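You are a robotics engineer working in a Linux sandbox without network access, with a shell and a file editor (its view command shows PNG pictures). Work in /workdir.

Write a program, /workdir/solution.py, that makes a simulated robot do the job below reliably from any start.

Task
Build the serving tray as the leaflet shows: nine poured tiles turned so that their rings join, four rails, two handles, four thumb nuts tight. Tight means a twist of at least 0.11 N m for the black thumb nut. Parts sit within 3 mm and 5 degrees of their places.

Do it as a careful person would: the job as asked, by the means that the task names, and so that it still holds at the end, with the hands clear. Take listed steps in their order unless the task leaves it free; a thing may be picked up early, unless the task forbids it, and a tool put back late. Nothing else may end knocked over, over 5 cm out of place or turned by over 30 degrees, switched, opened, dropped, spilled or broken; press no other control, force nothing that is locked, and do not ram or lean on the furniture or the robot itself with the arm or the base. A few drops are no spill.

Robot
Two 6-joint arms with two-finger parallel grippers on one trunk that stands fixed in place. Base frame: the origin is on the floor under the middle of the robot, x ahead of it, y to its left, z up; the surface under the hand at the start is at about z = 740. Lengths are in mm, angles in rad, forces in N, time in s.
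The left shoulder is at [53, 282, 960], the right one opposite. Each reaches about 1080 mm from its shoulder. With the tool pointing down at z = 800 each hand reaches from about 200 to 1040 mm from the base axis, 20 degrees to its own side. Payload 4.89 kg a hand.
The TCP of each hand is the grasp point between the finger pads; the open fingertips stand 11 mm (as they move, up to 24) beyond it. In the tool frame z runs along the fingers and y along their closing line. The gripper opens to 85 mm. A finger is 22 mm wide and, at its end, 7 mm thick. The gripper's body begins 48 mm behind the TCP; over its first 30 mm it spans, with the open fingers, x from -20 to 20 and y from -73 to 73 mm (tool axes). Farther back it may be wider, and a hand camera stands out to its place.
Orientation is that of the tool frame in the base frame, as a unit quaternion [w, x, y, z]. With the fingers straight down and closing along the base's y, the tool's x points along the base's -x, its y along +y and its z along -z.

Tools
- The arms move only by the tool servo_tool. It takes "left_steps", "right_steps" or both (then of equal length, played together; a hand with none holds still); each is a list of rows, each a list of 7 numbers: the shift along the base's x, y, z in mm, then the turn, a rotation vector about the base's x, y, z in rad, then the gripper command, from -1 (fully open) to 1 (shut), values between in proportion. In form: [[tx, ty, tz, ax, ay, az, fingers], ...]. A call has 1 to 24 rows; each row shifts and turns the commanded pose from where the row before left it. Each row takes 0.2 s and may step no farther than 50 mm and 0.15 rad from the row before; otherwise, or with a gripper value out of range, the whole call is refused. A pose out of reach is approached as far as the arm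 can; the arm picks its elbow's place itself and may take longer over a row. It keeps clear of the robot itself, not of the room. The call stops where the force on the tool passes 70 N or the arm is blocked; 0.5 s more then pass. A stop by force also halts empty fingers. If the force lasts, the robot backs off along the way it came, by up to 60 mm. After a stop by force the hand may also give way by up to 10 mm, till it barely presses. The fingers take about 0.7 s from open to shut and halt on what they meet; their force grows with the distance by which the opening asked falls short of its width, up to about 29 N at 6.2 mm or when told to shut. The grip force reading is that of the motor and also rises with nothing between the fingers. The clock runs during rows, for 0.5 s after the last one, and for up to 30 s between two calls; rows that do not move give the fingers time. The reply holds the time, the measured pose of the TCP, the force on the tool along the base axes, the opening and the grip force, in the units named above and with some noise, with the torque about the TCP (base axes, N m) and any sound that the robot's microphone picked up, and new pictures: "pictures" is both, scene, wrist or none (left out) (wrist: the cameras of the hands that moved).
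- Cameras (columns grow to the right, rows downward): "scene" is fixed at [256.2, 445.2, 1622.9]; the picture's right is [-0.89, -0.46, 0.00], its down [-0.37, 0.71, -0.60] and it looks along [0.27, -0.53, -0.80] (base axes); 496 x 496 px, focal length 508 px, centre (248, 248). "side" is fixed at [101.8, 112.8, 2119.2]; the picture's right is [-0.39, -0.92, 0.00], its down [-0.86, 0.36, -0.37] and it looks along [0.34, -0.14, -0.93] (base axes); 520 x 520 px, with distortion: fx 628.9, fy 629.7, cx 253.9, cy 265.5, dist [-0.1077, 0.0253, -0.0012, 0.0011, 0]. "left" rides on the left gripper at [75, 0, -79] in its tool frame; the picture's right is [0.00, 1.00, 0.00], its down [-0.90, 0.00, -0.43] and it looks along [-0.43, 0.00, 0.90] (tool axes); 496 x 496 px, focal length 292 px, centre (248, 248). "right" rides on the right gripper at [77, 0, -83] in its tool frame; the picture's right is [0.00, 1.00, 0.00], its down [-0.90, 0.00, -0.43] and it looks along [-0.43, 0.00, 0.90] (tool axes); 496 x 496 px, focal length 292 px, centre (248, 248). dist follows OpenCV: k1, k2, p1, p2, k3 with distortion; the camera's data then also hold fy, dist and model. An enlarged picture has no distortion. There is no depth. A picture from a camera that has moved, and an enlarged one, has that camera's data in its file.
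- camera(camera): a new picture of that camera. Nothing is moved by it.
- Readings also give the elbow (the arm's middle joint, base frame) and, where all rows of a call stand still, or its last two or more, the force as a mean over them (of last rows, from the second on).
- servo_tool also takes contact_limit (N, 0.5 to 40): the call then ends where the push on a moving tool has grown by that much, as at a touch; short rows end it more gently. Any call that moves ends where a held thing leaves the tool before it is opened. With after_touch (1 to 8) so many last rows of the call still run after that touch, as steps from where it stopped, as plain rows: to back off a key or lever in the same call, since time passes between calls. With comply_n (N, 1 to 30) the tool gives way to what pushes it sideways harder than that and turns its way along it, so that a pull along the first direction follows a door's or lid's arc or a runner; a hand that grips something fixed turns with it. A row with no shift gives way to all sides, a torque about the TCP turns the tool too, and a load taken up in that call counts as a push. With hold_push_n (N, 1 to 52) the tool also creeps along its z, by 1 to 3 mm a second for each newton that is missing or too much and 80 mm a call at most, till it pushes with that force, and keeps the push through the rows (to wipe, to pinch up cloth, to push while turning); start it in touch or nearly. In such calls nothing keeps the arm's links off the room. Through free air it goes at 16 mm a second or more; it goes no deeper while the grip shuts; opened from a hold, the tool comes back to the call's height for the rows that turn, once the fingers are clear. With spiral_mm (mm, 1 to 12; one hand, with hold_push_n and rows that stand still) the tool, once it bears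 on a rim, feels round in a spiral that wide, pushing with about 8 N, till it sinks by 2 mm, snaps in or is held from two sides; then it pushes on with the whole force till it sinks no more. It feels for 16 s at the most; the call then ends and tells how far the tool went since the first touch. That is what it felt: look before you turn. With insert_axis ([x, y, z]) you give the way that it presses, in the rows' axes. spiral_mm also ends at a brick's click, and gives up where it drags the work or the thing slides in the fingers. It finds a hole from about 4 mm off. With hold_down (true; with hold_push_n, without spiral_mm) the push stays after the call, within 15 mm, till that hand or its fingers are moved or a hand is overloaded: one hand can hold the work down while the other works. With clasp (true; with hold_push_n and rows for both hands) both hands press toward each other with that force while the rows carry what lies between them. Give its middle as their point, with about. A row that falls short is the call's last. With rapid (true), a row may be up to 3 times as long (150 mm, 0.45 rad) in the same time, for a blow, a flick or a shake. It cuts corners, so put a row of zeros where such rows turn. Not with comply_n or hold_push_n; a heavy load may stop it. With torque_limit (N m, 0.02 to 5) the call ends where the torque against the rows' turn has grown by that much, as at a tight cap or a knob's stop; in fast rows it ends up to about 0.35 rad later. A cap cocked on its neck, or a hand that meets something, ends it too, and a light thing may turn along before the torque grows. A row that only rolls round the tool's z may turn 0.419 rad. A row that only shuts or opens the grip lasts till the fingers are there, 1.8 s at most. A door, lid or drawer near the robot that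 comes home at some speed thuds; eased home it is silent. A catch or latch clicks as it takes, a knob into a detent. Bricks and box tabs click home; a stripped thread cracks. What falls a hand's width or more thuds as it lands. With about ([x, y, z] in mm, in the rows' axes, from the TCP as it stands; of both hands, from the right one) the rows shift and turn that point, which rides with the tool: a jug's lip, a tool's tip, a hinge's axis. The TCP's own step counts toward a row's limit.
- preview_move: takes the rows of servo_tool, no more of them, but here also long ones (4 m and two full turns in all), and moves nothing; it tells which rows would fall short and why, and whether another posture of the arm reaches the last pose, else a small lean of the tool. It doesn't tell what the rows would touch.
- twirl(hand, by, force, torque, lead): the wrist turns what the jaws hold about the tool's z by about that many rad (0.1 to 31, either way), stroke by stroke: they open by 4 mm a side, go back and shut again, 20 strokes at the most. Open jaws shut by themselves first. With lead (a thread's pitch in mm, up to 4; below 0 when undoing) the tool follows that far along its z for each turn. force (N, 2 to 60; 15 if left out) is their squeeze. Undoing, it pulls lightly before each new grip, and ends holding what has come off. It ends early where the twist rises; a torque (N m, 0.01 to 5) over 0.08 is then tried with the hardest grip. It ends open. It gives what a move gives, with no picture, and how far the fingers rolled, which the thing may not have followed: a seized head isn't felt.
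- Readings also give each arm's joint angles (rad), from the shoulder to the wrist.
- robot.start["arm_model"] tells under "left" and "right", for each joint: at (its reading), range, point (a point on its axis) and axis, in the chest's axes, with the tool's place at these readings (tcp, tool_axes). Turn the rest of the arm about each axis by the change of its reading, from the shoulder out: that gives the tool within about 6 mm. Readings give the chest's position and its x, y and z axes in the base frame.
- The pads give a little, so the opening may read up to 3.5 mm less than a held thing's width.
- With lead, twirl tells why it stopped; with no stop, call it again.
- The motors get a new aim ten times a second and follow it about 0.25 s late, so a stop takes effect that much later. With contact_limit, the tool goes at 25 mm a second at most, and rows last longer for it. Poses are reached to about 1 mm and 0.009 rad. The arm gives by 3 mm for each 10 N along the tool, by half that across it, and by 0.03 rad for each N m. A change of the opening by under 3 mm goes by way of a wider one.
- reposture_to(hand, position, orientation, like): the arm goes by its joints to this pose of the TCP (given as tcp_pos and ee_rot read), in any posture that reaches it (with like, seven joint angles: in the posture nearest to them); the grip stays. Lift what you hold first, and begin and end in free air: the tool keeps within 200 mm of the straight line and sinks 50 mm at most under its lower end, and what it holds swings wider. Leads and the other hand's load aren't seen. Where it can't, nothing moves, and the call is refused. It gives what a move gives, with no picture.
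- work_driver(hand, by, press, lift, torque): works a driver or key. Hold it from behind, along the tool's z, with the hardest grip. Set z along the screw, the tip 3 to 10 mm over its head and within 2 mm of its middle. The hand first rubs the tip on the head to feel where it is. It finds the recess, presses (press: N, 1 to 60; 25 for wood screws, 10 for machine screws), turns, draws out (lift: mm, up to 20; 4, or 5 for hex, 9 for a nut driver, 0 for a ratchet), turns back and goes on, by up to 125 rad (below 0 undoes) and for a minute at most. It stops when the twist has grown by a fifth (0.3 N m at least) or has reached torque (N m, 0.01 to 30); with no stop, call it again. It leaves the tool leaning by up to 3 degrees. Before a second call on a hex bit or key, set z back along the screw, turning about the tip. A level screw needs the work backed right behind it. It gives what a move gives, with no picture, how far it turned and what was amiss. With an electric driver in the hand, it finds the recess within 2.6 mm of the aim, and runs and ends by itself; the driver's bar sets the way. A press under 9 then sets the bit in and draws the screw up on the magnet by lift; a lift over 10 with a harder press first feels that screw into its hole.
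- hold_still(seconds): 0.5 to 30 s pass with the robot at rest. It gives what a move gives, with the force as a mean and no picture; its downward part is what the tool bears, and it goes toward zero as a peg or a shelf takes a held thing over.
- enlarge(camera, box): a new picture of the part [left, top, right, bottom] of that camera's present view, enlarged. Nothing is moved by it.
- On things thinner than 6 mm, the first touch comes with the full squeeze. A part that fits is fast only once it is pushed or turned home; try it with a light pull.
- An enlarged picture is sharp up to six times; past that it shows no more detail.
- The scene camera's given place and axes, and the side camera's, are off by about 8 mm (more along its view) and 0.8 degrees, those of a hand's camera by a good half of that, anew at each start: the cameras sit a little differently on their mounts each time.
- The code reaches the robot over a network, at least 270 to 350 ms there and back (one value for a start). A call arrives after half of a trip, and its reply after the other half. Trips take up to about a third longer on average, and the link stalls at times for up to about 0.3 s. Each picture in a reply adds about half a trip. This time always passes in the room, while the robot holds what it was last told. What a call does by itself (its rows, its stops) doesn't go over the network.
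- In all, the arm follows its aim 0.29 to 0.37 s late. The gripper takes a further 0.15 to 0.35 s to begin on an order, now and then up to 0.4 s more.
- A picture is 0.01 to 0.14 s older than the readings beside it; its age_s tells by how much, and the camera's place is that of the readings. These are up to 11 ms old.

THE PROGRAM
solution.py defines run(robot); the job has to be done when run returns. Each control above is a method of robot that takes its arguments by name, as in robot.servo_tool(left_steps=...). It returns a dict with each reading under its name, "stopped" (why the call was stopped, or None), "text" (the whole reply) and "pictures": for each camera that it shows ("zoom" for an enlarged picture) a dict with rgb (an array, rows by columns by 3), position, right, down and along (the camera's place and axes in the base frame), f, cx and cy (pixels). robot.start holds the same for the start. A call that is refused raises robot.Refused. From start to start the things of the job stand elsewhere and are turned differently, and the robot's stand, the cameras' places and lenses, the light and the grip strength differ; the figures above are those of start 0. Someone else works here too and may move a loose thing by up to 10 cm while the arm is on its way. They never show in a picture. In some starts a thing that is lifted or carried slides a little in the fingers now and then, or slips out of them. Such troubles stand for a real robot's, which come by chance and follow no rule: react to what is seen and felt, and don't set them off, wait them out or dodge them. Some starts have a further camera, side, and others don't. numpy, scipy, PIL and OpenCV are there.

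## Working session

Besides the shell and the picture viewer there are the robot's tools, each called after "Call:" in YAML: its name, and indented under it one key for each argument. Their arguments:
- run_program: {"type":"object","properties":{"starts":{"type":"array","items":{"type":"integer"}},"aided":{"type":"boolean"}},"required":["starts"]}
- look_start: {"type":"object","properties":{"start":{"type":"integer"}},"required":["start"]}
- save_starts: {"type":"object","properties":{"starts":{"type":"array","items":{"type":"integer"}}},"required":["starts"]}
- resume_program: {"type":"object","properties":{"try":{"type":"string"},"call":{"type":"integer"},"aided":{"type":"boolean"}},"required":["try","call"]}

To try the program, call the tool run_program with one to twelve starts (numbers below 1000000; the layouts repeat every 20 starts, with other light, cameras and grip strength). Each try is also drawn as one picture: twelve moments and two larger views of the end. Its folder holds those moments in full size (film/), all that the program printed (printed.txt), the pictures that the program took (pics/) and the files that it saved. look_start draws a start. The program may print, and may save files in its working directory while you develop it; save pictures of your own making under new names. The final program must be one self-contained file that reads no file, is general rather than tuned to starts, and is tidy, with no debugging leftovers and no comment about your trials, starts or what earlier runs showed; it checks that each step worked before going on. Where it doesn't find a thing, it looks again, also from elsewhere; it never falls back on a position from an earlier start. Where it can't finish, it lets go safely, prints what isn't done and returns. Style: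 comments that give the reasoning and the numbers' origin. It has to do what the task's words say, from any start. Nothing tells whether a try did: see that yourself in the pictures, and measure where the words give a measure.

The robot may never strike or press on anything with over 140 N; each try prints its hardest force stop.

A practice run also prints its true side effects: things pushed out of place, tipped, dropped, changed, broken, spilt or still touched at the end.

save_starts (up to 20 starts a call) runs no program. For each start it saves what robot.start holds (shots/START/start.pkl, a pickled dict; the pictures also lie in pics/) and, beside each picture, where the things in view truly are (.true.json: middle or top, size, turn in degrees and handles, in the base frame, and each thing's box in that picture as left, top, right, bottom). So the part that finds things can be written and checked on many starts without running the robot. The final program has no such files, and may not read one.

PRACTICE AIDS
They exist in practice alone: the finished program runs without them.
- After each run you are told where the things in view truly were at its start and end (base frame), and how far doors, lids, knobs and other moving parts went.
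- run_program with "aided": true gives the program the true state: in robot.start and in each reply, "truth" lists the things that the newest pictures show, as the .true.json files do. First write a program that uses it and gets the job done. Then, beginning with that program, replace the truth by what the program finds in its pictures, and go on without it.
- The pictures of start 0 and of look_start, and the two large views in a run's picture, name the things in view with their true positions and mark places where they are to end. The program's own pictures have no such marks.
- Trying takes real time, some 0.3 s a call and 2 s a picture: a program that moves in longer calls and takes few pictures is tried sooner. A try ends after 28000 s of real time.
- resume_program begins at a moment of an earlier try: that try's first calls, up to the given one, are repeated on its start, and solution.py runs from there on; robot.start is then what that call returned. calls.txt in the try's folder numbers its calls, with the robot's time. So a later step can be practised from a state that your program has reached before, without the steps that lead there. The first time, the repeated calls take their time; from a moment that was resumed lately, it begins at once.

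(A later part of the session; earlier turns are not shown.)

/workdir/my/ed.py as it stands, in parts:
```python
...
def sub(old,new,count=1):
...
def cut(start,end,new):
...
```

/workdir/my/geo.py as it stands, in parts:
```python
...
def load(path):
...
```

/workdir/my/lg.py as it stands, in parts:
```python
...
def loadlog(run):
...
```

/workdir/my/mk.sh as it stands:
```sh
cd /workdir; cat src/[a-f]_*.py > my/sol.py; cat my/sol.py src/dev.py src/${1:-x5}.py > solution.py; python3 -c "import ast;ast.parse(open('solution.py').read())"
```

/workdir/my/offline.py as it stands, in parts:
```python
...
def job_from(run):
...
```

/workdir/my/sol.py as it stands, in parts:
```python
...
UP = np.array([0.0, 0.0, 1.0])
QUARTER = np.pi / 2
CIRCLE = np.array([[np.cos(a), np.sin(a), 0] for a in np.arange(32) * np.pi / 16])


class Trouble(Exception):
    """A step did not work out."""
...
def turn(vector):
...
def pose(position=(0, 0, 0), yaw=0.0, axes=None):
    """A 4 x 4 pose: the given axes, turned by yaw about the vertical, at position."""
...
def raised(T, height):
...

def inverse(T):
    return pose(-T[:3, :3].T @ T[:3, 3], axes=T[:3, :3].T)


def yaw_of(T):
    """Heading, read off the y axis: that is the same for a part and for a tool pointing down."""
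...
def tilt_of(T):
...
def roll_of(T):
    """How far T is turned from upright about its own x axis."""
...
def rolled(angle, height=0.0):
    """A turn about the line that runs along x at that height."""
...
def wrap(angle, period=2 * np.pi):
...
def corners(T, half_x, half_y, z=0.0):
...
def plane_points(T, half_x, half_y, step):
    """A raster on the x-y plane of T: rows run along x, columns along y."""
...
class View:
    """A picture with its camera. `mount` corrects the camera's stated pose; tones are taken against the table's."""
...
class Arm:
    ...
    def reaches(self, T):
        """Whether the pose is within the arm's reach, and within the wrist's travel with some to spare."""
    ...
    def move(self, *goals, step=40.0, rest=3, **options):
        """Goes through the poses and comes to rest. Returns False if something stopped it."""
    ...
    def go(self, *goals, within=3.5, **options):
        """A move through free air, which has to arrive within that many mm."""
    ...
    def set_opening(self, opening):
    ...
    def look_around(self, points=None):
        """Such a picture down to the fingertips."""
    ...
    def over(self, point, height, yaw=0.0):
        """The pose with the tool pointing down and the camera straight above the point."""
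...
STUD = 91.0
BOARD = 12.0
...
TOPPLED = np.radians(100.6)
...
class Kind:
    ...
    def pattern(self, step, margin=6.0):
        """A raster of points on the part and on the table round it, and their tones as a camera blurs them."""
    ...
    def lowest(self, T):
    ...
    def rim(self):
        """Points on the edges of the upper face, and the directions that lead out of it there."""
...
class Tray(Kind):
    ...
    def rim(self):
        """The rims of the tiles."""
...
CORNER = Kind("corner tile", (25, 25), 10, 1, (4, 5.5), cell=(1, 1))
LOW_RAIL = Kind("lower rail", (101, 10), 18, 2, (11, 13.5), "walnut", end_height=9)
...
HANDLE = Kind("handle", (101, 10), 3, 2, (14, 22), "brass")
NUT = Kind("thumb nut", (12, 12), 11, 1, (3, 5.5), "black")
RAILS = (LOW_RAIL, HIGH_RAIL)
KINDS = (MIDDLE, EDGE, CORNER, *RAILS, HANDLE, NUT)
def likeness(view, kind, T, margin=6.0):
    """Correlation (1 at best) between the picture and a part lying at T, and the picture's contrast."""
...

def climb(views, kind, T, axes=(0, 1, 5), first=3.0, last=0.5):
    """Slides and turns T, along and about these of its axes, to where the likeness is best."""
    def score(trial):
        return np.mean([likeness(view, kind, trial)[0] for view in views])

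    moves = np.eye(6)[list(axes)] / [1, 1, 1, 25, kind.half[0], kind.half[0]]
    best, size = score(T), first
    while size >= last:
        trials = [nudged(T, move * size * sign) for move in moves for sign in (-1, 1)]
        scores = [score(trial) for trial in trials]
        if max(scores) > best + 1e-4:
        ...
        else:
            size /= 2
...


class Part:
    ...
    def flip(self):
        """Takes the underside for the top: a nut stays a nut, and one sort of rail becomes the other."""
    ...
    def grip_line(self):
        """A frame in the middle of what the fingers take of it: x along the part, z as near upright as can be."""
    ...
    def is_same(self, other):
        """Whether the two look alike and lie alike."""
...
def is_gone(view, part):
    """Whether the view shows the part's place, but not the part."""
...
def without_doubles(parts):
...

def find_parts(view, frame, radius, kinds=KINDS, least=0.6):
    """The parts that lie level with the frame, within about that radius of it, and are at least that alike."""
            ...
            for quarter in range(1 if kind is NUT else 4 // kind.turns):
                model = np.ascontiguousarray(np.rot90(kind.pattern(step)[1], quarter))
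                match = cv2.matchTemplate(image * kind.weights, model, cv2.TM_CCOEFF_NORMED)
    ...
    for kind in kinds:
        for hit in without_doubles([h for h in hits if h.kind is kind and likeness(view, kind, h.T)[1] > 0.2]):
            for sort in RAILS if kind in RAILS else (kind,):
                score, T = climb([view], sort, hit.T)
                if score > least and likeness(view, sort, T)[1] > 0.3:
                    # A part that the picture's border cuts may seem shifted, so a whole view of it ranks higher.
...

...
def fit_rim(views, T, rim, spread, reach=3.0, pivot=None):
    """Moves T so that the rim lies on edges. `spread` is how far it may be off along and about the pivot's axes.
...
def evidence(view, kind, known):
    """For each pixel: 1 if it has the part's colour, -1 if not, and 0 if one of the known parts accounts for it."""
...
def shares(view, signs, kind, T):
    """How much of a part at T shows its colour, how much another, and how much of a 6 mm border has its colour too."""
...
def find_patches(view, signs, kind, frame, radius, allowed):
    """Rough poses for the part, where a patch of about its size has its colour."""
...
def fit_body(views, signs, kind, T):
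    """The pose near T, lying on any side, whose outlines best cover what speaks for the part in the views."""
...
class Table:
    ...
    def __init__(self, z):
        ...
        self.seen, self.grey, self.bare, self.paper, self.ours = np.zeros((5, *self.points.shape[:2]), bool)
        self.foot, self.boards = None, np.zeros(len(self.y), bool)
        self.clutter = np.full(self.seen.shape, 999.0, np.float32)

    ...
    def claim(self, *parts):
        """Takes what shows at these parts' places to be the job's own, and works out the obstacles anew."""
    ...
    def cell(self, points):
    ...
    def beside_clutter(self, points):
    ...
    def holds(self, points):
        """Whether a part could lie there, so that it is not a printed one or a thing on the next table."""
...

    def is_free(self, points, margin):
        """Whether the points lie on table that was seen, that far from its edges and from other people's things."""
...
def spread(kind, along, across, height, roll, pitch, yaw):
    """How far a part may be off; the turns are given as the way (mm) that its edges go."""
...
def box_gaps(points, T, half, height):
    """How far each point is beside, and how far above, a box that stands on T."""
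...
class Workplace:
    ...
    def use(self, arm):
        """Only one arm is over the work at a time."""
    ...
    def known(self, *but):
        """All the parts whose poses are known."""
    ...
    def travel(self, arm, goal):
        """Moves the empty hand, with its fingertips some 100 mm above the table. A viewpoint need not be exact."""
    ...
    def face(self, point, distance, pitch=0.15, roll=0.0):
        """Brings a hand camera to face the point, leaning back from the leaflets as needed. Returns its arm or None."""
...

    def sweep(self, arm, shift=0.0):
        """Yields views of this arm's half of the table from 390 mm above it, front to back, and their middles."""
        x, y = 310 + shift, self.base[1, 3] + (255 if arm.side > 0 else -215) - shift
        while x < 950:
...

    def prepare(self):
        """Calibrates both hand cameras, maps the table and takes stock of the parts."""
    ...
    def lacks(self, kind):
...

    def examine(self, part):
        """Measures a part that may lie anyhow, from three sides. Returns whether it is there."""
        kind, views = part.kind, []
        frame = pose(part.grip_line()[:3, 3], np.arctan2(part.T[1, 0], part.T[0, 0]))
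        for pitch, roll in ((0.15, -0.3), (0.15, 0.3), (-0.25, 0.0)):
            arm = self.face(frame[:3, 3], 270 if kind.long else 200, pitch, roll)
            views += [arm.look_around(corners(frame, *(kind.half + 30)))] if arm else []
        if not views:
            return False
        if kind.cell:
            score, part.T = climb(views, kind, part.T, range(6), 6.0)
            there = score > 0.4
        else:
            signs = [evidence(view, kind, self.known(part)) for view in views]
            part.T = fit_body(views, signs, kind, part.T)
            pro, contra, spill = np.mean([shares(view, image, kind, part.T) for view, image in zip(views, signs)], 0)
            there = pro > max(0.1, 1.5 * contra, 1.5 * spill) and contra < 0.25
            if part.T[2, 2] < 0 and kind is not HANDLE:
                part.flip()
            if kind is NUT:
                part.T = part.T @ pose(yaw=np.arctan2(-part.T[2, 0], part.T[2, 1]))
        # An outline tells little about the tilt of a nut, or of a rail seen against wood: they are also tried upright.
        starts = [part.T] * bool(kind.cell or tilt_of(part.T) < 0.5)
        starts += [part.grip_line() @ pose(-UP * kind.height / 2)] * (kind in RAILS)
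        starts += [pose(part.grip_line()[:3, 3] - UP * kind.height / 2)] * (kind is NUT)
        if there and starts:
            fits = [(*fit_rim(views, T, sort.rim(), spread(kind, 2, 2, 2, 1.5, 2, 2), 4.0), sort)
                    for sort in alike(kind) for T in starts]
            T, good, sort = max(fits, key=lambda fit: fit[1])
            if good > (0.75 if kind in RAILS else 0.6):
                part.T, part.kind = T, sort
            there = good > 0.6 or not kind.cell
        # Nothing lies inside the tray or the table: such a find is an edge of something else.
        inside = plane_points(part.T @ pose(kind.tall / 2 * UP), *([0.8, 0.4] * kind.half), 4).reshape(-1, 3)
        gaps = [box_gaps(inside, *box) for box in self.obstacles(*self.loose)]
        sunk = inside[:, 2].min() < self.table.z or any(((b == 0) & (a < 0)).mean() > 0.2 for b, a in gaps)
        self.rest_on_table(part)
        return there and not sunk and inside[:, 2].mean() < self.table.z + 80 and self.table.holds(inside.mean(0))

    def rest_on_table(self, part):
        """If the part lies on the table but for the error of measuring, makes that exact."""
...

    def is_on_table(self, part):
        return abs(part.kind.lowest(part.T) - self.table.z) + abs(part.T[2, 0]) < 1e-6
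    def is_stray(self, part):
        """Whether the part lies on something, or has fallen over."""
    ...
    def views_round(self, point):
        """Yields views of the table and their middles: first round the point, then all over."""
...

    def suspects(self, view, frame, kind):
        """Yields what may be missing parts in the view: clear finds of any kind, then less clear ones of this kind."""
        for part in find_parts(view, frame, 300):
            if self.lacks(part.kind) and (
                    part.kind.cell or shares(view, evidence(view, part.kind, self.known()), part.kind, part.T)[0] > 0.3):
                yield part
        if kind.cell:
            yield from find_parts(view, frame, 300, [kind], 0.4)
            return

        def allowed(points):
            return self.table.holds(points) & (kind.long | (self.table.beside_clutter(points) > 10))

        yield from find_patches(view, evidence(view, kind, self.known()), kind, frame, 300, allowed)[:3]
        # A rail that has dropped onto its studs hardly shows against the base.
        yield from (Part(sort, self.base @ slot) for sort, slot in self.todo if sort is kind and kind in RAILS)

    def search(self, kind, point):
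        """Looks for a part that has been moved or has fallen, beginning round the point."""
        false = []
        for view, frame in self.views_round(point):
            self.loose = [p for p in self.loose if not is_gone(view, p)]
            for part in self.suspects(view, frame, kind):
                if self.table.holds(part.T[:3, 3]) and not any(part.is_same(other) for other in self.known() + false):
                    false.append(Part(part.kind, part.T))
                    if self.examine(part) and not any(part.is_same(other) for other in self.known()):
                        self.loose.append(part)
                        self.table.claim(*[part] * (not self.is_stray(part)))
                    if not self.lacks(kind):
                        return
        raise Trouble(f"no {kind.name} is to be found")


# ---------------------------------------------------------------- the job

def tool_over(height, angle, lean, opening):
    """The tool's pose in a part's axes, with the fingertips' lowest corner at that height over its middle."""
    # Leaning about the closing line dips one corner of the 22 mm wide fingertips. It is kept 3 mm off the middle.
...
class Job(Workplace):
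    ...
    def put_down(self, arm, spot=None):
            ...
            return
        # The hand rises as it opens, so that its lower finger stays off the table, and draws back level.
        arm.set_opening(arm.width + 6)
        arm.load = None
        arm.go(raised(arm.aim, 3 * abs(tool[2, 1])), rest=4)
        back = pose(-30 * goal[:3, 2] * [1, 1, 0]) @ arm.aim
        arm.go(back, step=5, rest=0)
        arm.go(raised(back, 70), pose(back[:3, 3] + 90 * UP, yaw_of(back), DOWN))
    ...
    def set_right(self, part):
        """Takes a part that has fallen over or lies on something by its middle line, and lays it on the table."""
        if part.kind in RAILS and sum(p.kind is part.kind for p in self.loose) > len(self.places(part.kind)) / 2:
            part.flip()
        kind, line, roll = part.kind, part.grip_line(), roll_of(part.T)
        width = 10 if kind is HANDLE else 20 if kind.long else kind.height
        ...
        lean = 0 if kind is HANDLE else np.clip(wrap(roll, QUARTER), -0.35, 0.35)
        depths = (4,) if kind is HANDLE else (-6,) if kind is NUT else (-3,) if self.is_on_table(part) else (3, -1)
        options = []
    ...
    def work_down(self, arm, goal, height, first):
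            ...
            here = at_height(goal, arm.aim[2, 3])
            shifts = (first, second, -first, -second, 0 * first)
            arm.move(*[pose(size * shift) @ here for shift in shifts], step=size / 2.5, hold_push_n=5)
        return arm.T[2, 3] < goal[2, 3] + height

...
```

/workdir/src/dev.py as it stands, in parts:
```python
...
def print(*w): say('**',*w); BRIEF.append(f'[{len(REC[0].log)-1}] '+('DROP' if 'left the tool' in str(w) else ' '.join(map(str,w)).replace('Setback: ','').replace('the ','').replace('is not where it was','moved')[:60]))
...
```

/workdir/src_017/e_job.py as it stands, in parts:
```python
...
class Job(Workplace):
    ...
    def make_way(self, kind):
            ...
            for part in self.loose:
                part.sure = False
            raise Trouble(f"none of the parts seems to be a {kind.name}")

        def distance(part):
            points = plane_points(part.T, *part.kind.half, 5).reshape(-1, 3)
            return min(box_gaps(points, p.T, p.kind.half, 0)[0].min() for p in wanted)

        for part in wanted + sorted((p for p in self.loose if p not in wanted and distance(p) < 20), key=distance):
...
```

View /workdir/my/o.png

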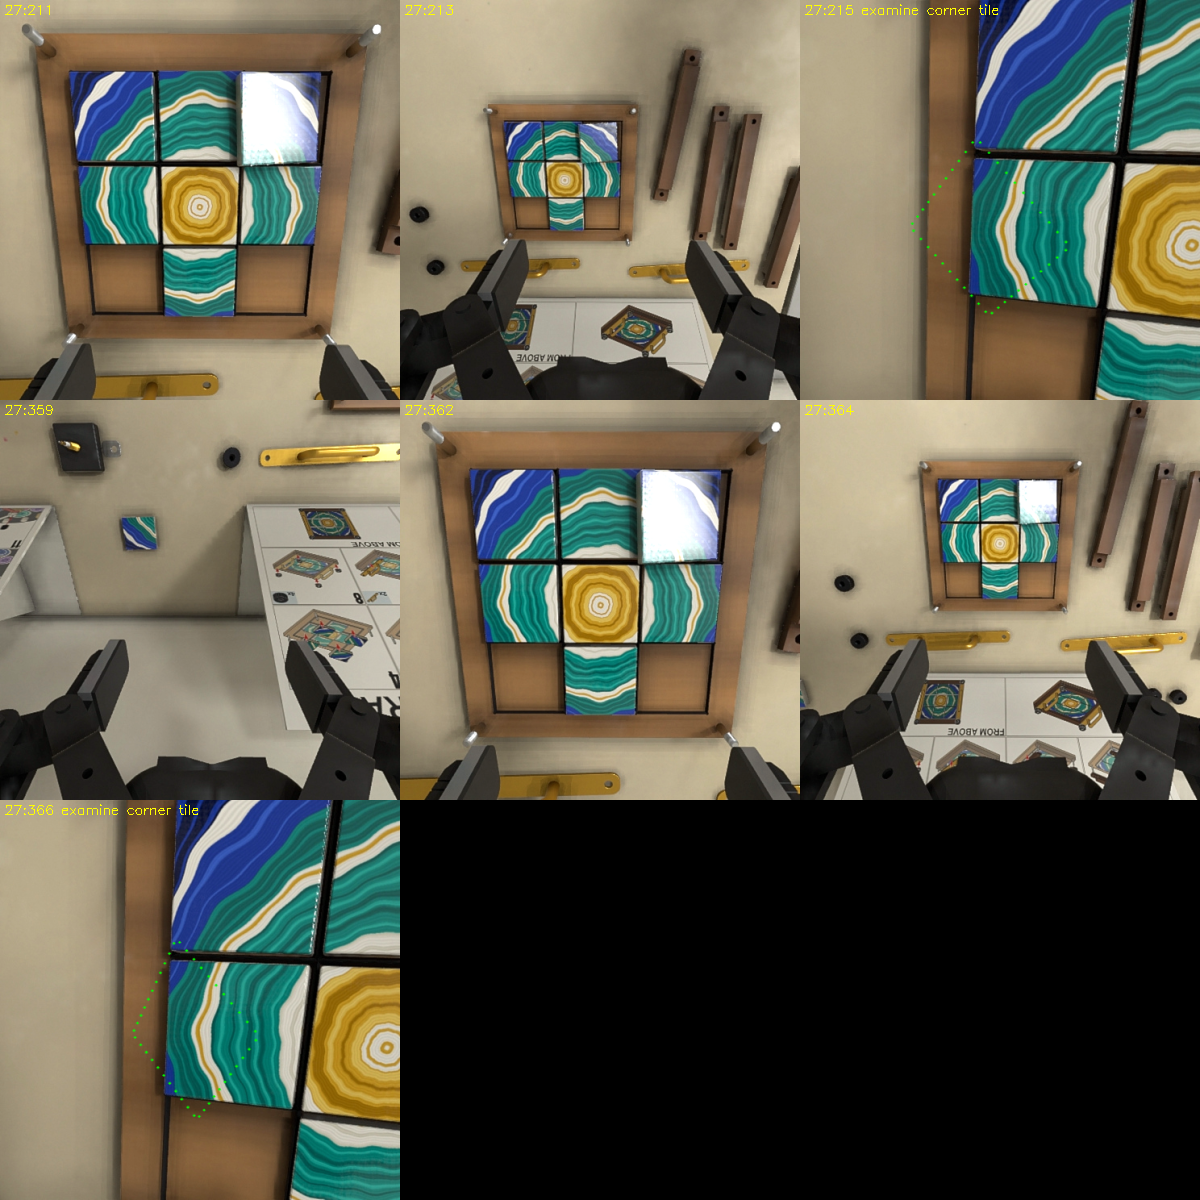

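```bash
cd /workdir && cat > /tmp/e1.py <<'EOF'
import sys; sys.path.insert(0,'/workdir/my')
from ed import *
sub('''def inverse(T):
    return pose(-T[:3, :3].T @ T[:3, 3], axes=T[:3, :3].T)


''','')
sub('''CIRCLE = np.array([[np.cos(a), np.sin(a), 0] for a in np.arange(32) * np.pi / 16])
''','''CIRCLE = np.array([[np.cos(a), np.sin(a), 0] for a in np.arange(32) * np.pi / 16])
inverse = np.linalg.inv
''')
sub('''        self.foot, self.boards = None, np.zeros(len(self.y), bool)
''','''        self.foot = self.left = self.right = self.front = None
        self.boards = np.zeros(len(self.y), bool)
''')
cut('''        x, y = 310 + shift, self.base[1, 3]''','''    def prepare(self):''','''        # The work is spread over 700 mm from the table's left edge, and the base stands near the middle of that.
        left = self.base[1, 3] + 370 if self.table.left is None else self.table.left
        y = left - (115 if arm.side > 0 else 585) - shift
        poses = {x: arm.over(np.array([x, y, self.table.z]), 390) for x in range(310 + shift, 950)}
        x, last = min(poses), max(x for x in poses if x < 500 or arm.reaches(poses[x]))
        while True:
            self.use(arm)
            arm.set_opening(85)
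            self.travel(arm, poses[x])
            yield arm.look_around(), pose([x + 80, y, self.table.z])
            last = last if self.table.foot is None else min(last, int(self.table.foot) - 25)
            if x > last - 20:
                return
            x = min(x + 118, last)

''')
sub('def sweep(self, arm, shift=0.0):','def sweep(self, arm, shift=0):')
sub('''def climb(views, kind, T, axes=(0, 1, 5), first=3.0, last=0.5):''','''def climb(views, kind, T, axes=(0, 1, 5), first=3.0, last=0.5, margin=6.0):''')
sub('''        return np.mean([likeness(view, kind, trial)[0] for view in views])''','''        return np.mean([likeness(view, kind, trial, margin)[0] for view in views])''')
sub('def find_parts(view, frame, radius, kinds=KINDS, least=0.6):','def find_parts(view, frame, radius, kinds=KINDS, least=0.6, margin=6.0):')
sub('np.rot90(kind.pattern(step)[1], quarter)','np.rot90(kind.pattern(step, margin)[1], quarter)')
sub('''        for hit in without_doubles([h for h in hits if h.kind is kind and likeness(view, kind, h.T)[1] > 0.2]):''',
'''        strong = [hit for hit in hits if hit.kind is kind and likeness(view, kind, hit.T, margin)[1] > 0.2]
        for hit in without_doubles(strong):''')
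sub('''                score, T = climb([view], sort, hit.T)
                if score > least and likeness(view, sort, T)[1] > 0.3:''','''                score, T = climb([view], sort, hit.T, margin=margin)
                if score > least and likeness(view, sort, T, margin)[1] > 0.3:''')
EOF
python3 /tmp/e1.py && sh my/mk.sh x10 && cat > /tmp/t1.py <<'EOF'
import sys; sys.path.insert(0,'/workdir/my')
from offline import *
import time
run='020_start27'
job=job_from(run); log,notes=loadlog(run)
tts=[n for n in notes if isinstance(n,dict) and n['tag']=='body'][0]['tts']
for i in (211,213,362,364,400,408,423):
    while not log[i][2].get('pictures'): i-=1
    name=[k[:-6] for k in log[i-1][1] if k.endswith('_steps')]
    arm=job.arms[name[0]=='right'] if name else job.arms[1]
    v=View(pic(log,i),arm.mount,tts[0])
    for z in (12,17):
        t=time.time()
        f=find_parts(v,pose([*job.base[:2,3],740+z]),150,[CORNER],0.3,0.0)
        print(i,log[i][0],z,round(time.time()-t,1),[(p.T[:2,3].round().tolist(),round(float(p.score),2)) for p in f[:7]])
EOF
python3 /tmp/t1.py
```

```text
211 enlarge 12 1.2 [([533.0, -32.0], 0.82), ([572.0, -53.0], 0.66), ([661.0, 20.0], 0.6), ([578.0, 94.0], 0.6), ([513.0, 39.0], 0.35), ([582.0, -15.0], 0.31)]
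211 enlarge 17 1.1 [([534.0, -30.0], 0.79), ([571.0, -52.0], 0.66), ([579.0, 93.0], 0.59), ([659.0, 20.0], 0.59), ([513.0, 7.0], 0.49), ([611.0, -44.0], 0.49), ([534.0, 40.0], 0.37)]
213 camera 12 1.2 [([534.0, -33.0], 0.86), ([534.0, 69.0], 0.77), ([571.0, -54.0], 0.7), ([514.0, -2.0], 0.69), ([577.0, 94.0], 0.68), ([513.0, 39.0], 0.6), ([660.0, 19.0], 0.6)]
213 camera 17 1.5 [([533.0, -31.0], 0.86), ([534.0, 69.0], 0.76), ([573.0, -52.0], 0.69), ([576.0, 94.0], 0.67), ([513.0, 39.0], 0.59), ([658.0, 20.0], 0.58), ([611.0, -44.0], 0.49)]
362 enlarge 12 1.5 [([533.0, -32.0], 0.81), ([572.0, -54.0], 0.66), ([579.0, 95.0], 0.6), ([661.0, 20.0], 0.6), ([511.0, 9.0], 0.5), ([614.0, -45.0], 0.48), ([580.0, -15.0], 0.3)]
362 enlarge 17 1.3 [([533.0, -30.0], 0.79), ([573.0, -53.0], 0.65), ([580.0, 93.0], 0.59), ([659.0, 20.0], 0.58), ([611.0, -46.0], 0.5), ([513.0, 9.0], 0.49)]
364 camera 12 1.3 [([534.0, -33.0], 0.82), ([572.0, -54.0], 0.69), ([514.0, -2.0], 0.68), ([579.0, 94.0], 0.64), ([661.0, 20.0], 0.63), ([512.0, 38.0], 0.51)]
364 camera 17 1.0 [([534.0, -32.0], 0.82), ([572.0, -53.0], 0.69), ([512.0, 8.0], 0.67), ([580.0, 94.0], 0.64), ([659.0, 19.0], 0.62), ([610.0, -46.0], 0.52), ([518.0, 46.0], 0.45)]
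400 enlarge 12 0.3 [([576.0, 94.0], 0.41), ([607.0, 72.0], 0.26)]
400 enlarge 17 0.3 [([576.0, 92.0], 0.39)]
408 enlarge 12 0.3 [([551.0, 84.0], 0.61), ([519.0, 49.0], 0.33)]
408 enlarge 17 0.3 [([552.0, 82.0], 0.6), ([518.0, 48.0], 0.33)]
423 enlarge 12 0.5 [([554.0, 85.0], 0.48), ([510.0, 31.0], 0.37)]
423 enlarge 17 0.6 [([536.0, 70.0], 0.56), ([511.0, 27.0], 0.37)]
```

```bash
cd /workdir && cat > /tmp/e2.py <<'EOF'
import sys; sys.path.insert(0,'/workdir/my')
from ed import *
sub('''    def is_free(self, points, margin):''','''    def is_open(self, points):
        """Whether, besides, the table was seen there with nothing on it but the job's own things."""
        seen = map_coordinates(self.seen, self.cell(points), order=0)
        return self.holds(points) & seen & (self.beside_clutter(points) > 8)

    def is_free(self, points, margin):''')
cut('''    def examine(self, part):''','''    def is_on_table(self, part):''','''    def examine(self, part):
        """Measures a part that may lie anyhow, from three sides. Returns whether it is there."""
        kind, guess, views = part.kind, part.T, []
        frame = pose(part.grip_line()[:3, 3], np.arctan2(guess[1, 0], guess[0, 0]))
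        for pitch, roll in ((0.15, -0.3), (0.15, 0.3), (-0.25, 0.0)):
            arm = self.face(frame[:3, 3], 270 if kind.long else 200, pitch, roll)
            views += [arm.look_around(corners(frame, *(kind.half + 30)))] if arm else []
        if not views:
            return False
        if kind.cell:
            score, part.T = climb(views, kind, part.T, range(6), 6.0)
            shows = score > 0.4
        else:
            signs = [evidence(view, kind, self.known(part)) for view in views]
            part.T = fit_body(views, signs, kind, part.T)
            pro, contra, spill = np.mean([shares(view, image, kind, part.T) for view, image in zip(views, signs)], 0)
            shows = pro > max(0.1, 1.5 * contra, 1.5 * spill) and contra < 0.25
            if part.T[2, 2] < 0 and kind is not HANDLE:
                part.flip()
            if kind is NUT:
                part.T = part.T @ pose(yaw=np.arctan2(-part.T[2, 0], part.T[2, 1]))
        # An outline tells little about the tilt of a nut, or of a rail seen against wood: they are also tried upright.
        starts = [part.T] * bool(shows and (kind.cell or tilt_of(part.T) < 0.5))
        if kind in RAILS:
            starts += [guess] + [part.grip_line() @ pose(-UP * kind.height / 2)] * bool(shows)
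        elif kind is NUT and shows:
            starts += [pose(part.grip_line()[:3, 3] - UP * kind.height / 2)]
        fits = [(*fit_rim(views, T, sort.rim(), spread(kind, 2, 2, 2, 1.5, 2, 2), 4.0), sort)
                for sort in alike(kind) for T in starts]
        T, good, sort = max(fits, key=lambda fit: fit[1], default=(None, 0, None))
        rim_shows = good > (0.8 if kind in RAILS else 0.6)
        if rim_shows:
            part.T, part.kind = T, sort
        # Nothing lies inside the tray or the table: such a find is an edge of something else.
        inside = plane_points(part.T @ pose(kind.tall / 2 * UP), *([0.8, 0.4] * kind.half), 4).reshape(-1, 3)
        gaps = [box_gaps(inside, p.T, p.kind.half, p.kind.height) for p in self.known(*self.loose)]
        sunk = inside[:, 2].min() < self.table.z or any(((b == 0) & (a < 0)).mean() > 0.2 for b, a in gaps)
        middle = inside.mean(0, keepdims=True)
        self.rest_on_table(part)
        if sunk or middle[0, 2] > self.table.z + 80:
            return False
        # Other people's things may have a part's colour and size, but not its rim.
        return self.table.holds(middle)[0] if rim_shows else shows and not kind.cell and self.table.is_open(middle)[0]

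    def rest_on_table(self, part):
        """If the part lies on the table but for the error of measuring, makes that exact."""
        kind, T = part.kind, part.T
        roll = roll_of(T)
        side = np.sign(roll) * TOPPLED if kind is HANDLE and abs(roll) > 1 else roll - wrap(roll, QUARTER)
        middle = pose(UP * kind.tall / 2)
        flat = pose((T @ middle)[:3, 3], np.arctan2(T[1, 0], T[0, 0])) @ rolled(side) @ inverse(middle)
        flat = raised(flat, self.table.z - kind.lowest(flat))
        # The outline of a rail or nut tells the height of its middle line well, but not its roll.
        half = kind.half * [1, bool(kind.cell or kind is HANDLE)]
        if np.abs(corners(T @ middle, *half) - corners(flat @ middle, *half))[:, 2].max() < 3.5:
            part.T = flat

''')
cut('''    def suspects(self, view, frame, kind):''',None,'''    def suspects(self, view, frame, kind):
        """Yields lists of what may be missing parts: clear finds of any kind, then less clear ones of this kind."""
        def share(part):
            return shares(view, evidence(view, part.kind, self.known()), part.kind, part.T)[0]

        yield [p for p in find_parts(view, frame, 300) if self.lacks(p.kind) and (p.kind.cell or share(p) > 0.3)]
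        # A rail that has dropped onto its studs hardly shows against the base, nor a tile that glares in its cell.
        places = [Part(sort, self.base @ slot) for sort, slot in self.todo if sort is kind]
        if kind.cell:
            # On the tray a tile has no table round it. Pieces of other tiles resemble it, but less than themselves.
            tiles = [Part(p.kind, p.T, likeness(view, p.kind, p.T, 0.0)[0]) for p in self.known() if p.kind.cell]
            yield without_doubles(tiles + find_parts(view, raised(frame, BOARD), 300, [kind], 0.6, 0.0))
            yield [p for p in places if shares(view, evidence(view, LOW_RAIL, []), kind, p.T)[1] > 0.5]
            yield without_doubles(tiles + find_parts(view, frame, 300, [kind], 0.4))
        else:
            yield find_patches(view, evidence(view, kind, self.known()), kind, frame, 300, self.table.is_open)
            yield places if kind in RAILS else []

    def search(self, kind, point):
        """Looks for a part that has been moved or has fallen, beginning round the point."""
        tried = []

        def is_new(part, *more):
            return self.table.holds(part.T[:3, 3]) and not any(part.is_same(other) for other in (*self.known(), *more))

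        for view, frame in self.views_round(point):
            self.loose = [p for p in self.loose if not is_gone(view, p)]
            for group in self.suspects(view, frame, kind):
                for part in itertools.islice((p for p in group if is_new(p, *tried)), 3):
                    tried.append(Part(part.kind, part.T))
                    if self.examine(part) and is_new(part):
                        self.loose.append(part)
                        self.table.claim(*[part] * (not self.is_stray(part)))
                    if not self.lacks(kind):
                        return
        raise Trouble(f"no {kind.name} is to be found")
''')
sub('''        if part.kind in RAILS and sum(p.kind is part.kind for p in self.loose) > len(self.places(part.kind)) / 2:
            part.flip()
''','''        part.sure = False
        if part.kind in RAILS and not self.is_on_table(part):
            # Against the tray's wood it is not sure which side is up. That shows once it lies on the table.
            part.T = part.T @ rolled(wrap(roll_of(part.T), QUARTER) - roll_of(part.T), part.kind.height / 2)
        elif part.kind in RAILS and sum(p.kind is part.kind for p in self.loose) > len(self.places(part.kind)) / 2:
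            part.flip()
''')
sub('''(-3,) if self.is_on_table(part)''','''(-5,) if self.is_on_table(part)''')
sub('''        # The hand rises as it opens, so that its lower finger stays off the table, and draws back level.
        arm.set_opening(arm.width + 6)
        arm.load = None
        arm.go(raised(arm.aim, 3 * abs(tool[2, 1])), rest=4)
        back = pose(-30 * goal[:3, 2] * [1, 1, 0]) @ arm.aim
''','''        # The hand rises as it opens, so that its lower finger stays off the table. From a handle it draws back
        # level, so as not to lift the bar; the rest bear on the lower finger, which slides out along itself.
        play = 3 if kind is HANDLE else 2
        arm.set_opening(arm.width + 2 * play)
        arm.load = None
        arm.go(raised(arm.aim, play * abs(tool[2, 1])), rest=4)
        back = pose(-30 * goal[:3, 2] * [1, 1, kind is not HANDLE]) @ arm.aim
''')
sub('''            shifts = (first, second, -first, -second, 0 * first)
            arm.move(*[pose(size * shift) @ here for shift in shifts], step=size / 2.5, hold_push_n=5)
''','''            path = [pose(size * shift) @ here for shift in (first, second, -first, -second, 0 * first)]
            if arm.load.kind.long and size > 1:
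                # One end alone may rest on something, so each is swung out in turn.
                path[1:1] = [path[0] @ pose(yaw=sign * size / STUD) for sign in (1, -1)]
            arm.move(*path, step=size / 2.5, hold_push_n=5)
''')
EOF
python3 /tmp/e2.py && sh my/mk.sh x10 && grep -n "examined\|INJECT\|rim examine" runs/020_start31/dev.txt | cut -c1-150 | sed -n 1,80p
```

```text
46:[118 271s]     rim examine edge tile [-1.2  0.1  0.9] [-0.1  1.8 -1.2] g0.99 like 0.75
47:[118 271s]   examined True edge tile [394.9 -61.1 740.9] tilt 0 roll 0 on table True
65:[146 329s] INJECT drop edge tile f 0.29 roll 0.0 bottom 33
74:[161 360s]     rim examine edge tile [ 0.3  0.4 -1.6] [ 9.3 -4.8 -6.4] g0.97 like 0.76
75:[161 360s]   examined True edge tile [ 695.5 -268.3  745.9] tilt 11 roll -11 on table False
152:[278 599s] INJECT drop corner tile f 0.33 roll 0.0 bottom 34
161:[293 631s]     rim examine corner tile [ 0.   0.6 -0.8] [1.  3.5 0.4] g0.97 like 0.77
162:[293 631s]   examined True corner tile [ 730.2 -311.3  740.9] tilt 0 roll 0 on table True
187:[320 691s] INJECT drop lower rail f 0.88 roll 0.5 bottom 68
197:[335 724s]     rim examine lower rail [0.  0.2 0.2] [-2.3 -0.1  0.1] g0.97 like 0.58
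198:[335 724s]     rim examine lower rail [0.  0.4 0.2] [-1.  -0.1  0.1] g0.97 like 0.58
199:[335 724s]     rim examine upper rail [0.  0.1 0.6] [-2.9 -0.   0. ] g0.78 like 0.55
200:[335 724s]     rim examine upper rail [0.  0.3 0.7] [-1.7 -0.1  0. ] g0.77 like 0.55
201:[335 724s]   examined True lower rail [540.1 -66.6 740.9] tilt 0 roll 0 on table True
271:[403 901s]     rim examine lower rail [0.2 0.2 0.4] [-1.  -0.2 -0. ] g0.95 like 0.86
272:[403 901s]     rim examine lower rail [0.2 0.2 0.4] [-1.  -0.2 -0. ] g0.95 like 0.86
273:[403 901s]     rim examine upper rail [0.4 0.8 1. ] [ 0.5 -0.2  0. ] g0.70 like 0.82
274:[403 901s]     rim examine upper rail [0.3 0.8 1. ] [ 0.5 -0.2  0. ] g0.70 like 0.82
275:[403 901s]   examined True lower rail [526.3 -53.4 740.9] tilt 0 roll 0 on table True
310:[436 987s] INJECT drop upper rail f 0.99 roll 0.0 bottom 48
320:[451 1018s]   examined False lower rail [ 658.9 -158.   746.7] tilt 75 roll 75 on table False
323:[457 1034s]   examined False lower rail [652.   25.  761.9] tilt 86 roll 86 on table False
329:[467 1065s]   examined False upper rail [324.9 359.6 836.1] tilt 33 roll -32 on table False
332:[471 1075s]     rim examine lower rail [ 0.5 -1.9 -0.4] [-5.7 -0.2 -0.4] g0.25 like 0.00
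333:[471 1075s]     rim examine upper rail [-0.1 -0.8 -0.9] [-1.3  0.2  0. ] g0.28 like 0.00
334:[471 1075s]   examined False upper rail [387.5 355.3 919.6] tilt 80 roll 59 on table False
337:[475 1086s]   examined False upper rail [314.9 353.4 839.8] tilt 32 roll 29 on table False
342:[483 1108s]   examined False lower rail [396.1 353.7 876.9] tilt 64 roll 51 on table False
350:[498 1153s]     rim examine lower rail [-2.5 -0.6 -0.2] [7.6 0.  0.8] g0.62 like 0.00
351:[498 1153s]     rim examine upper rail [-0.8  1.5  0.1] [ 4.1  0.1 -0.3] g0.57 like 0.00
352:[498 1153s]   examined False lower rail [ 671.8 -559.4  727.5] tilt 42 roll 3 on table False
355:[504 1169s]     rim examine lower rail [ 1.6 -0.8 -0.2] [-4.  -0.2  0.3] g0.55 like 0.09
356:[504 1169s]     rim examine upper rail [ 1.2 -0.1  0.2] [-4.3  0.1  0.3] g0.53 like 0.13
357:[504 1169s]   examined False lower rail [ 642.3 -560.9  724.9] tilt 88 roll 85 on table False
360:[510 1188s]   examined False upper rail [ 642.4 -545.6  723.9] tilt 88 roll -83 on table False
373:[529 1240s]   examined False lower rail [ 658.7 -158.9  744.9] tilt 75 roll 75 on table False
376:[535 1256s]   examined False lower rail [652.3  25.6 762.5] tilt 89 roll 89 on table False
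382:[547 1290s]     rim examine lower rail [-0.7 -3.1  0.5] [ 0.2  0.  -1.1] g0.63 like 0.00
383:[547 1290s]     rim examine upper rail [-2.6 -1.7  1.5] [-1.3  0.9 -0.6] g0.65 like 0.00
384:[547 1290s]   examined False upper rail [ 667.  -548.9  731.9] tilt 42 roll -7 on table False
388:[555 1313s]   examined False upper rail [ 628.2 -554.   725.4] tilt 76 roll 10 on table False
391:[561 1329s]     rim examine lower rail [ 1.2 -0.8  0.1] [ 1.7 -0.   0.6] g0.58 like -0.01
392:[561 1329s]     rim examine upper rail [ 0.9 -1.1 -0.2] [-0.8  0.1  0.6] g0.57 like -0.10
393:[561 1329s]   examined False upper rail [ 629.5 -540.4  728.9] tilt 72 roll -32 on table False
398:[571 1359s]   examined False lower rail [ 636.  -553.3  726.7] tilt 68 roll -23 on table False
403:[580 1390s]   examined False lower rail [334.  392.4 816.1] tilt 58 roll 57 on table False
408:[588 1411s]     rim examine lower rail [-2.3  0.3 -1.2] [17.1  0.8  1.3] g0.39 like 0.00
409:[588 1411s]     rim examine lower rail [-1.  -0.3  1.8] [10.3 -0.6  1.3] g0.29 like 0.00
410:[588 1411s]     rim examine upper rail [-3.4  0.1 -2.3] [15.   0.9 -0.2] g0.40 like 0.00
411:[588 1411s]     rim examine upper rail [-0.5 -1.1  1.3] [10.  -0.2  0.6] g0.41 like 0.00
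412:[588 1411s]   examined False lower rail [381.6 330.9 958.5] tilt 14 roll -6 on table False
425:[605 1458s]   examined False lower rail [ 660.4 -159.3  742.2] tilt 76 roll 76 on table False
428:[611 1475s]   examined False lower rail [651.4  25.6 761.4] tilt 87 roll 87 on table False
434:[624 1516s]   examined False upper rail [ 664.8 -579.4  799.5] tilt 26 roll -10 on table False
437:[630 1533s]   examined False lower rail [ 634.9 -602.4  769.6] tilt 81 roll 81 on table False
441:[638 1556s]     rim examine lower rail [ 1.   1.1 -1. ] [ 0.8  0.1 -0.4] g0.51 like 0.11
442:[638 1556s]     rim examine upper rail [ 0.7  2.  -0.2] [ 1.8 -0.   1.5] g0.50 like 0.11
443:[638 1556s]   examined False lower rail [ 639.7 -559.8  722.7] tilt 88 roll 82 on table False
446:[644 1575s]   examined False upper rail [ 641.4 -564.1  725.4] tilt 78 roll 63 on table False
450:[652 1598s]     rim examine lower rail [-0.3  1.1  1.2] [-5.9 -0.1  0.6] g0.54 like 0.00
451:[652 1598s]     rim examine lower rail [-0.3  2.4  0.9] [-4.5 -0.2 -0.1] g0.60 like 0.00
452:[652 1598s]     rim examine upper rail [-0.1 -1.3 -0.5] [-6.8 -0.1 -0. ] g0.55 like 0.00
453:[652 1598s]     rim examine upper rail [-0.4 -0.1 -0.1] [-10.1   0.1   0.2] g0.55 like 0.00
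454:[652 1598s]   examined True upper rail [ 557.5 -507.4  792.4] tilt 15 roll -7 on table False
465:[666 1643s]   examined False lower rail [ 643.2 -563.9  724.6] tilt 90 roll 90 on table False
468:[672 1659s]   examined False lower rail [ 636.3 -551.2  733. ] tilt 88 roll -83 on table False
471:[678 1677s]     rim examine lower rail [ 1.   1.3 -0.1] [-1.5 -0.2 -0.2] g0.59 like 0.03
472:[678 1677s]     rim examine upper rail [-2.   0.7 -0.3] [-2.2  0.1 -0.2] g0.62 like -0.01
473:[678 1677s]   examined False upper rail [ 644.8 -550.2  725.9] tilt 84 roll 73 on table False
476:[684 1697s]   examined False lower rail [ 659.2 -159.   743.3] tilt 75 roll 75 on table False
479:[690 1713s]   examined False lower rail [652.1  25.6 762.4] tilt 88 roll 88 on table False
483:[698 1737s]   examined False upper rail [ 665.3 -575.4  798. ] tilt 36 roll 33 on table False
486:[704 1756s]     rim examine lower rail [ 0.7  0.6 -2. ] [7.9 0.6 0.6] g0.57 like 0.00
487:[704 1756s]     rim examine lower rail [ 0.6  1.3 -1.1] [-2.8  0.3  0.2] g0.64 like 0.00
488:[704 1756s]     rim examine upper rail [ 2.5  1.6 -1.1] [ 6.5  0.4 -0.3] g0.57 like 0.00
489:[704 1756s]     rim examine upper rail [-2.2  1.6  1.6] [-5.2 -0.  -1.5] g0.66 like 0.00
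490:[704 1756s]   examined True lower rail [ 556.9 -508.9  780.3] tilt 29 roll -29 on table False
501:[718 1801s]     rim examine lower rail [ 0.7 -0.9 -0. ] [0.4 0.  0.8] g0.54 like 0.17
502:[718 1801s]     rim examine upper rail [ 1.3 -0.9 -0.1] [-1.2  0.   0.5] g0.50 like 0.11
503:[718 1801s]   examined False upper rail [ 639.4 -546.   720.6] tilt 82 roll 43 on table False
```

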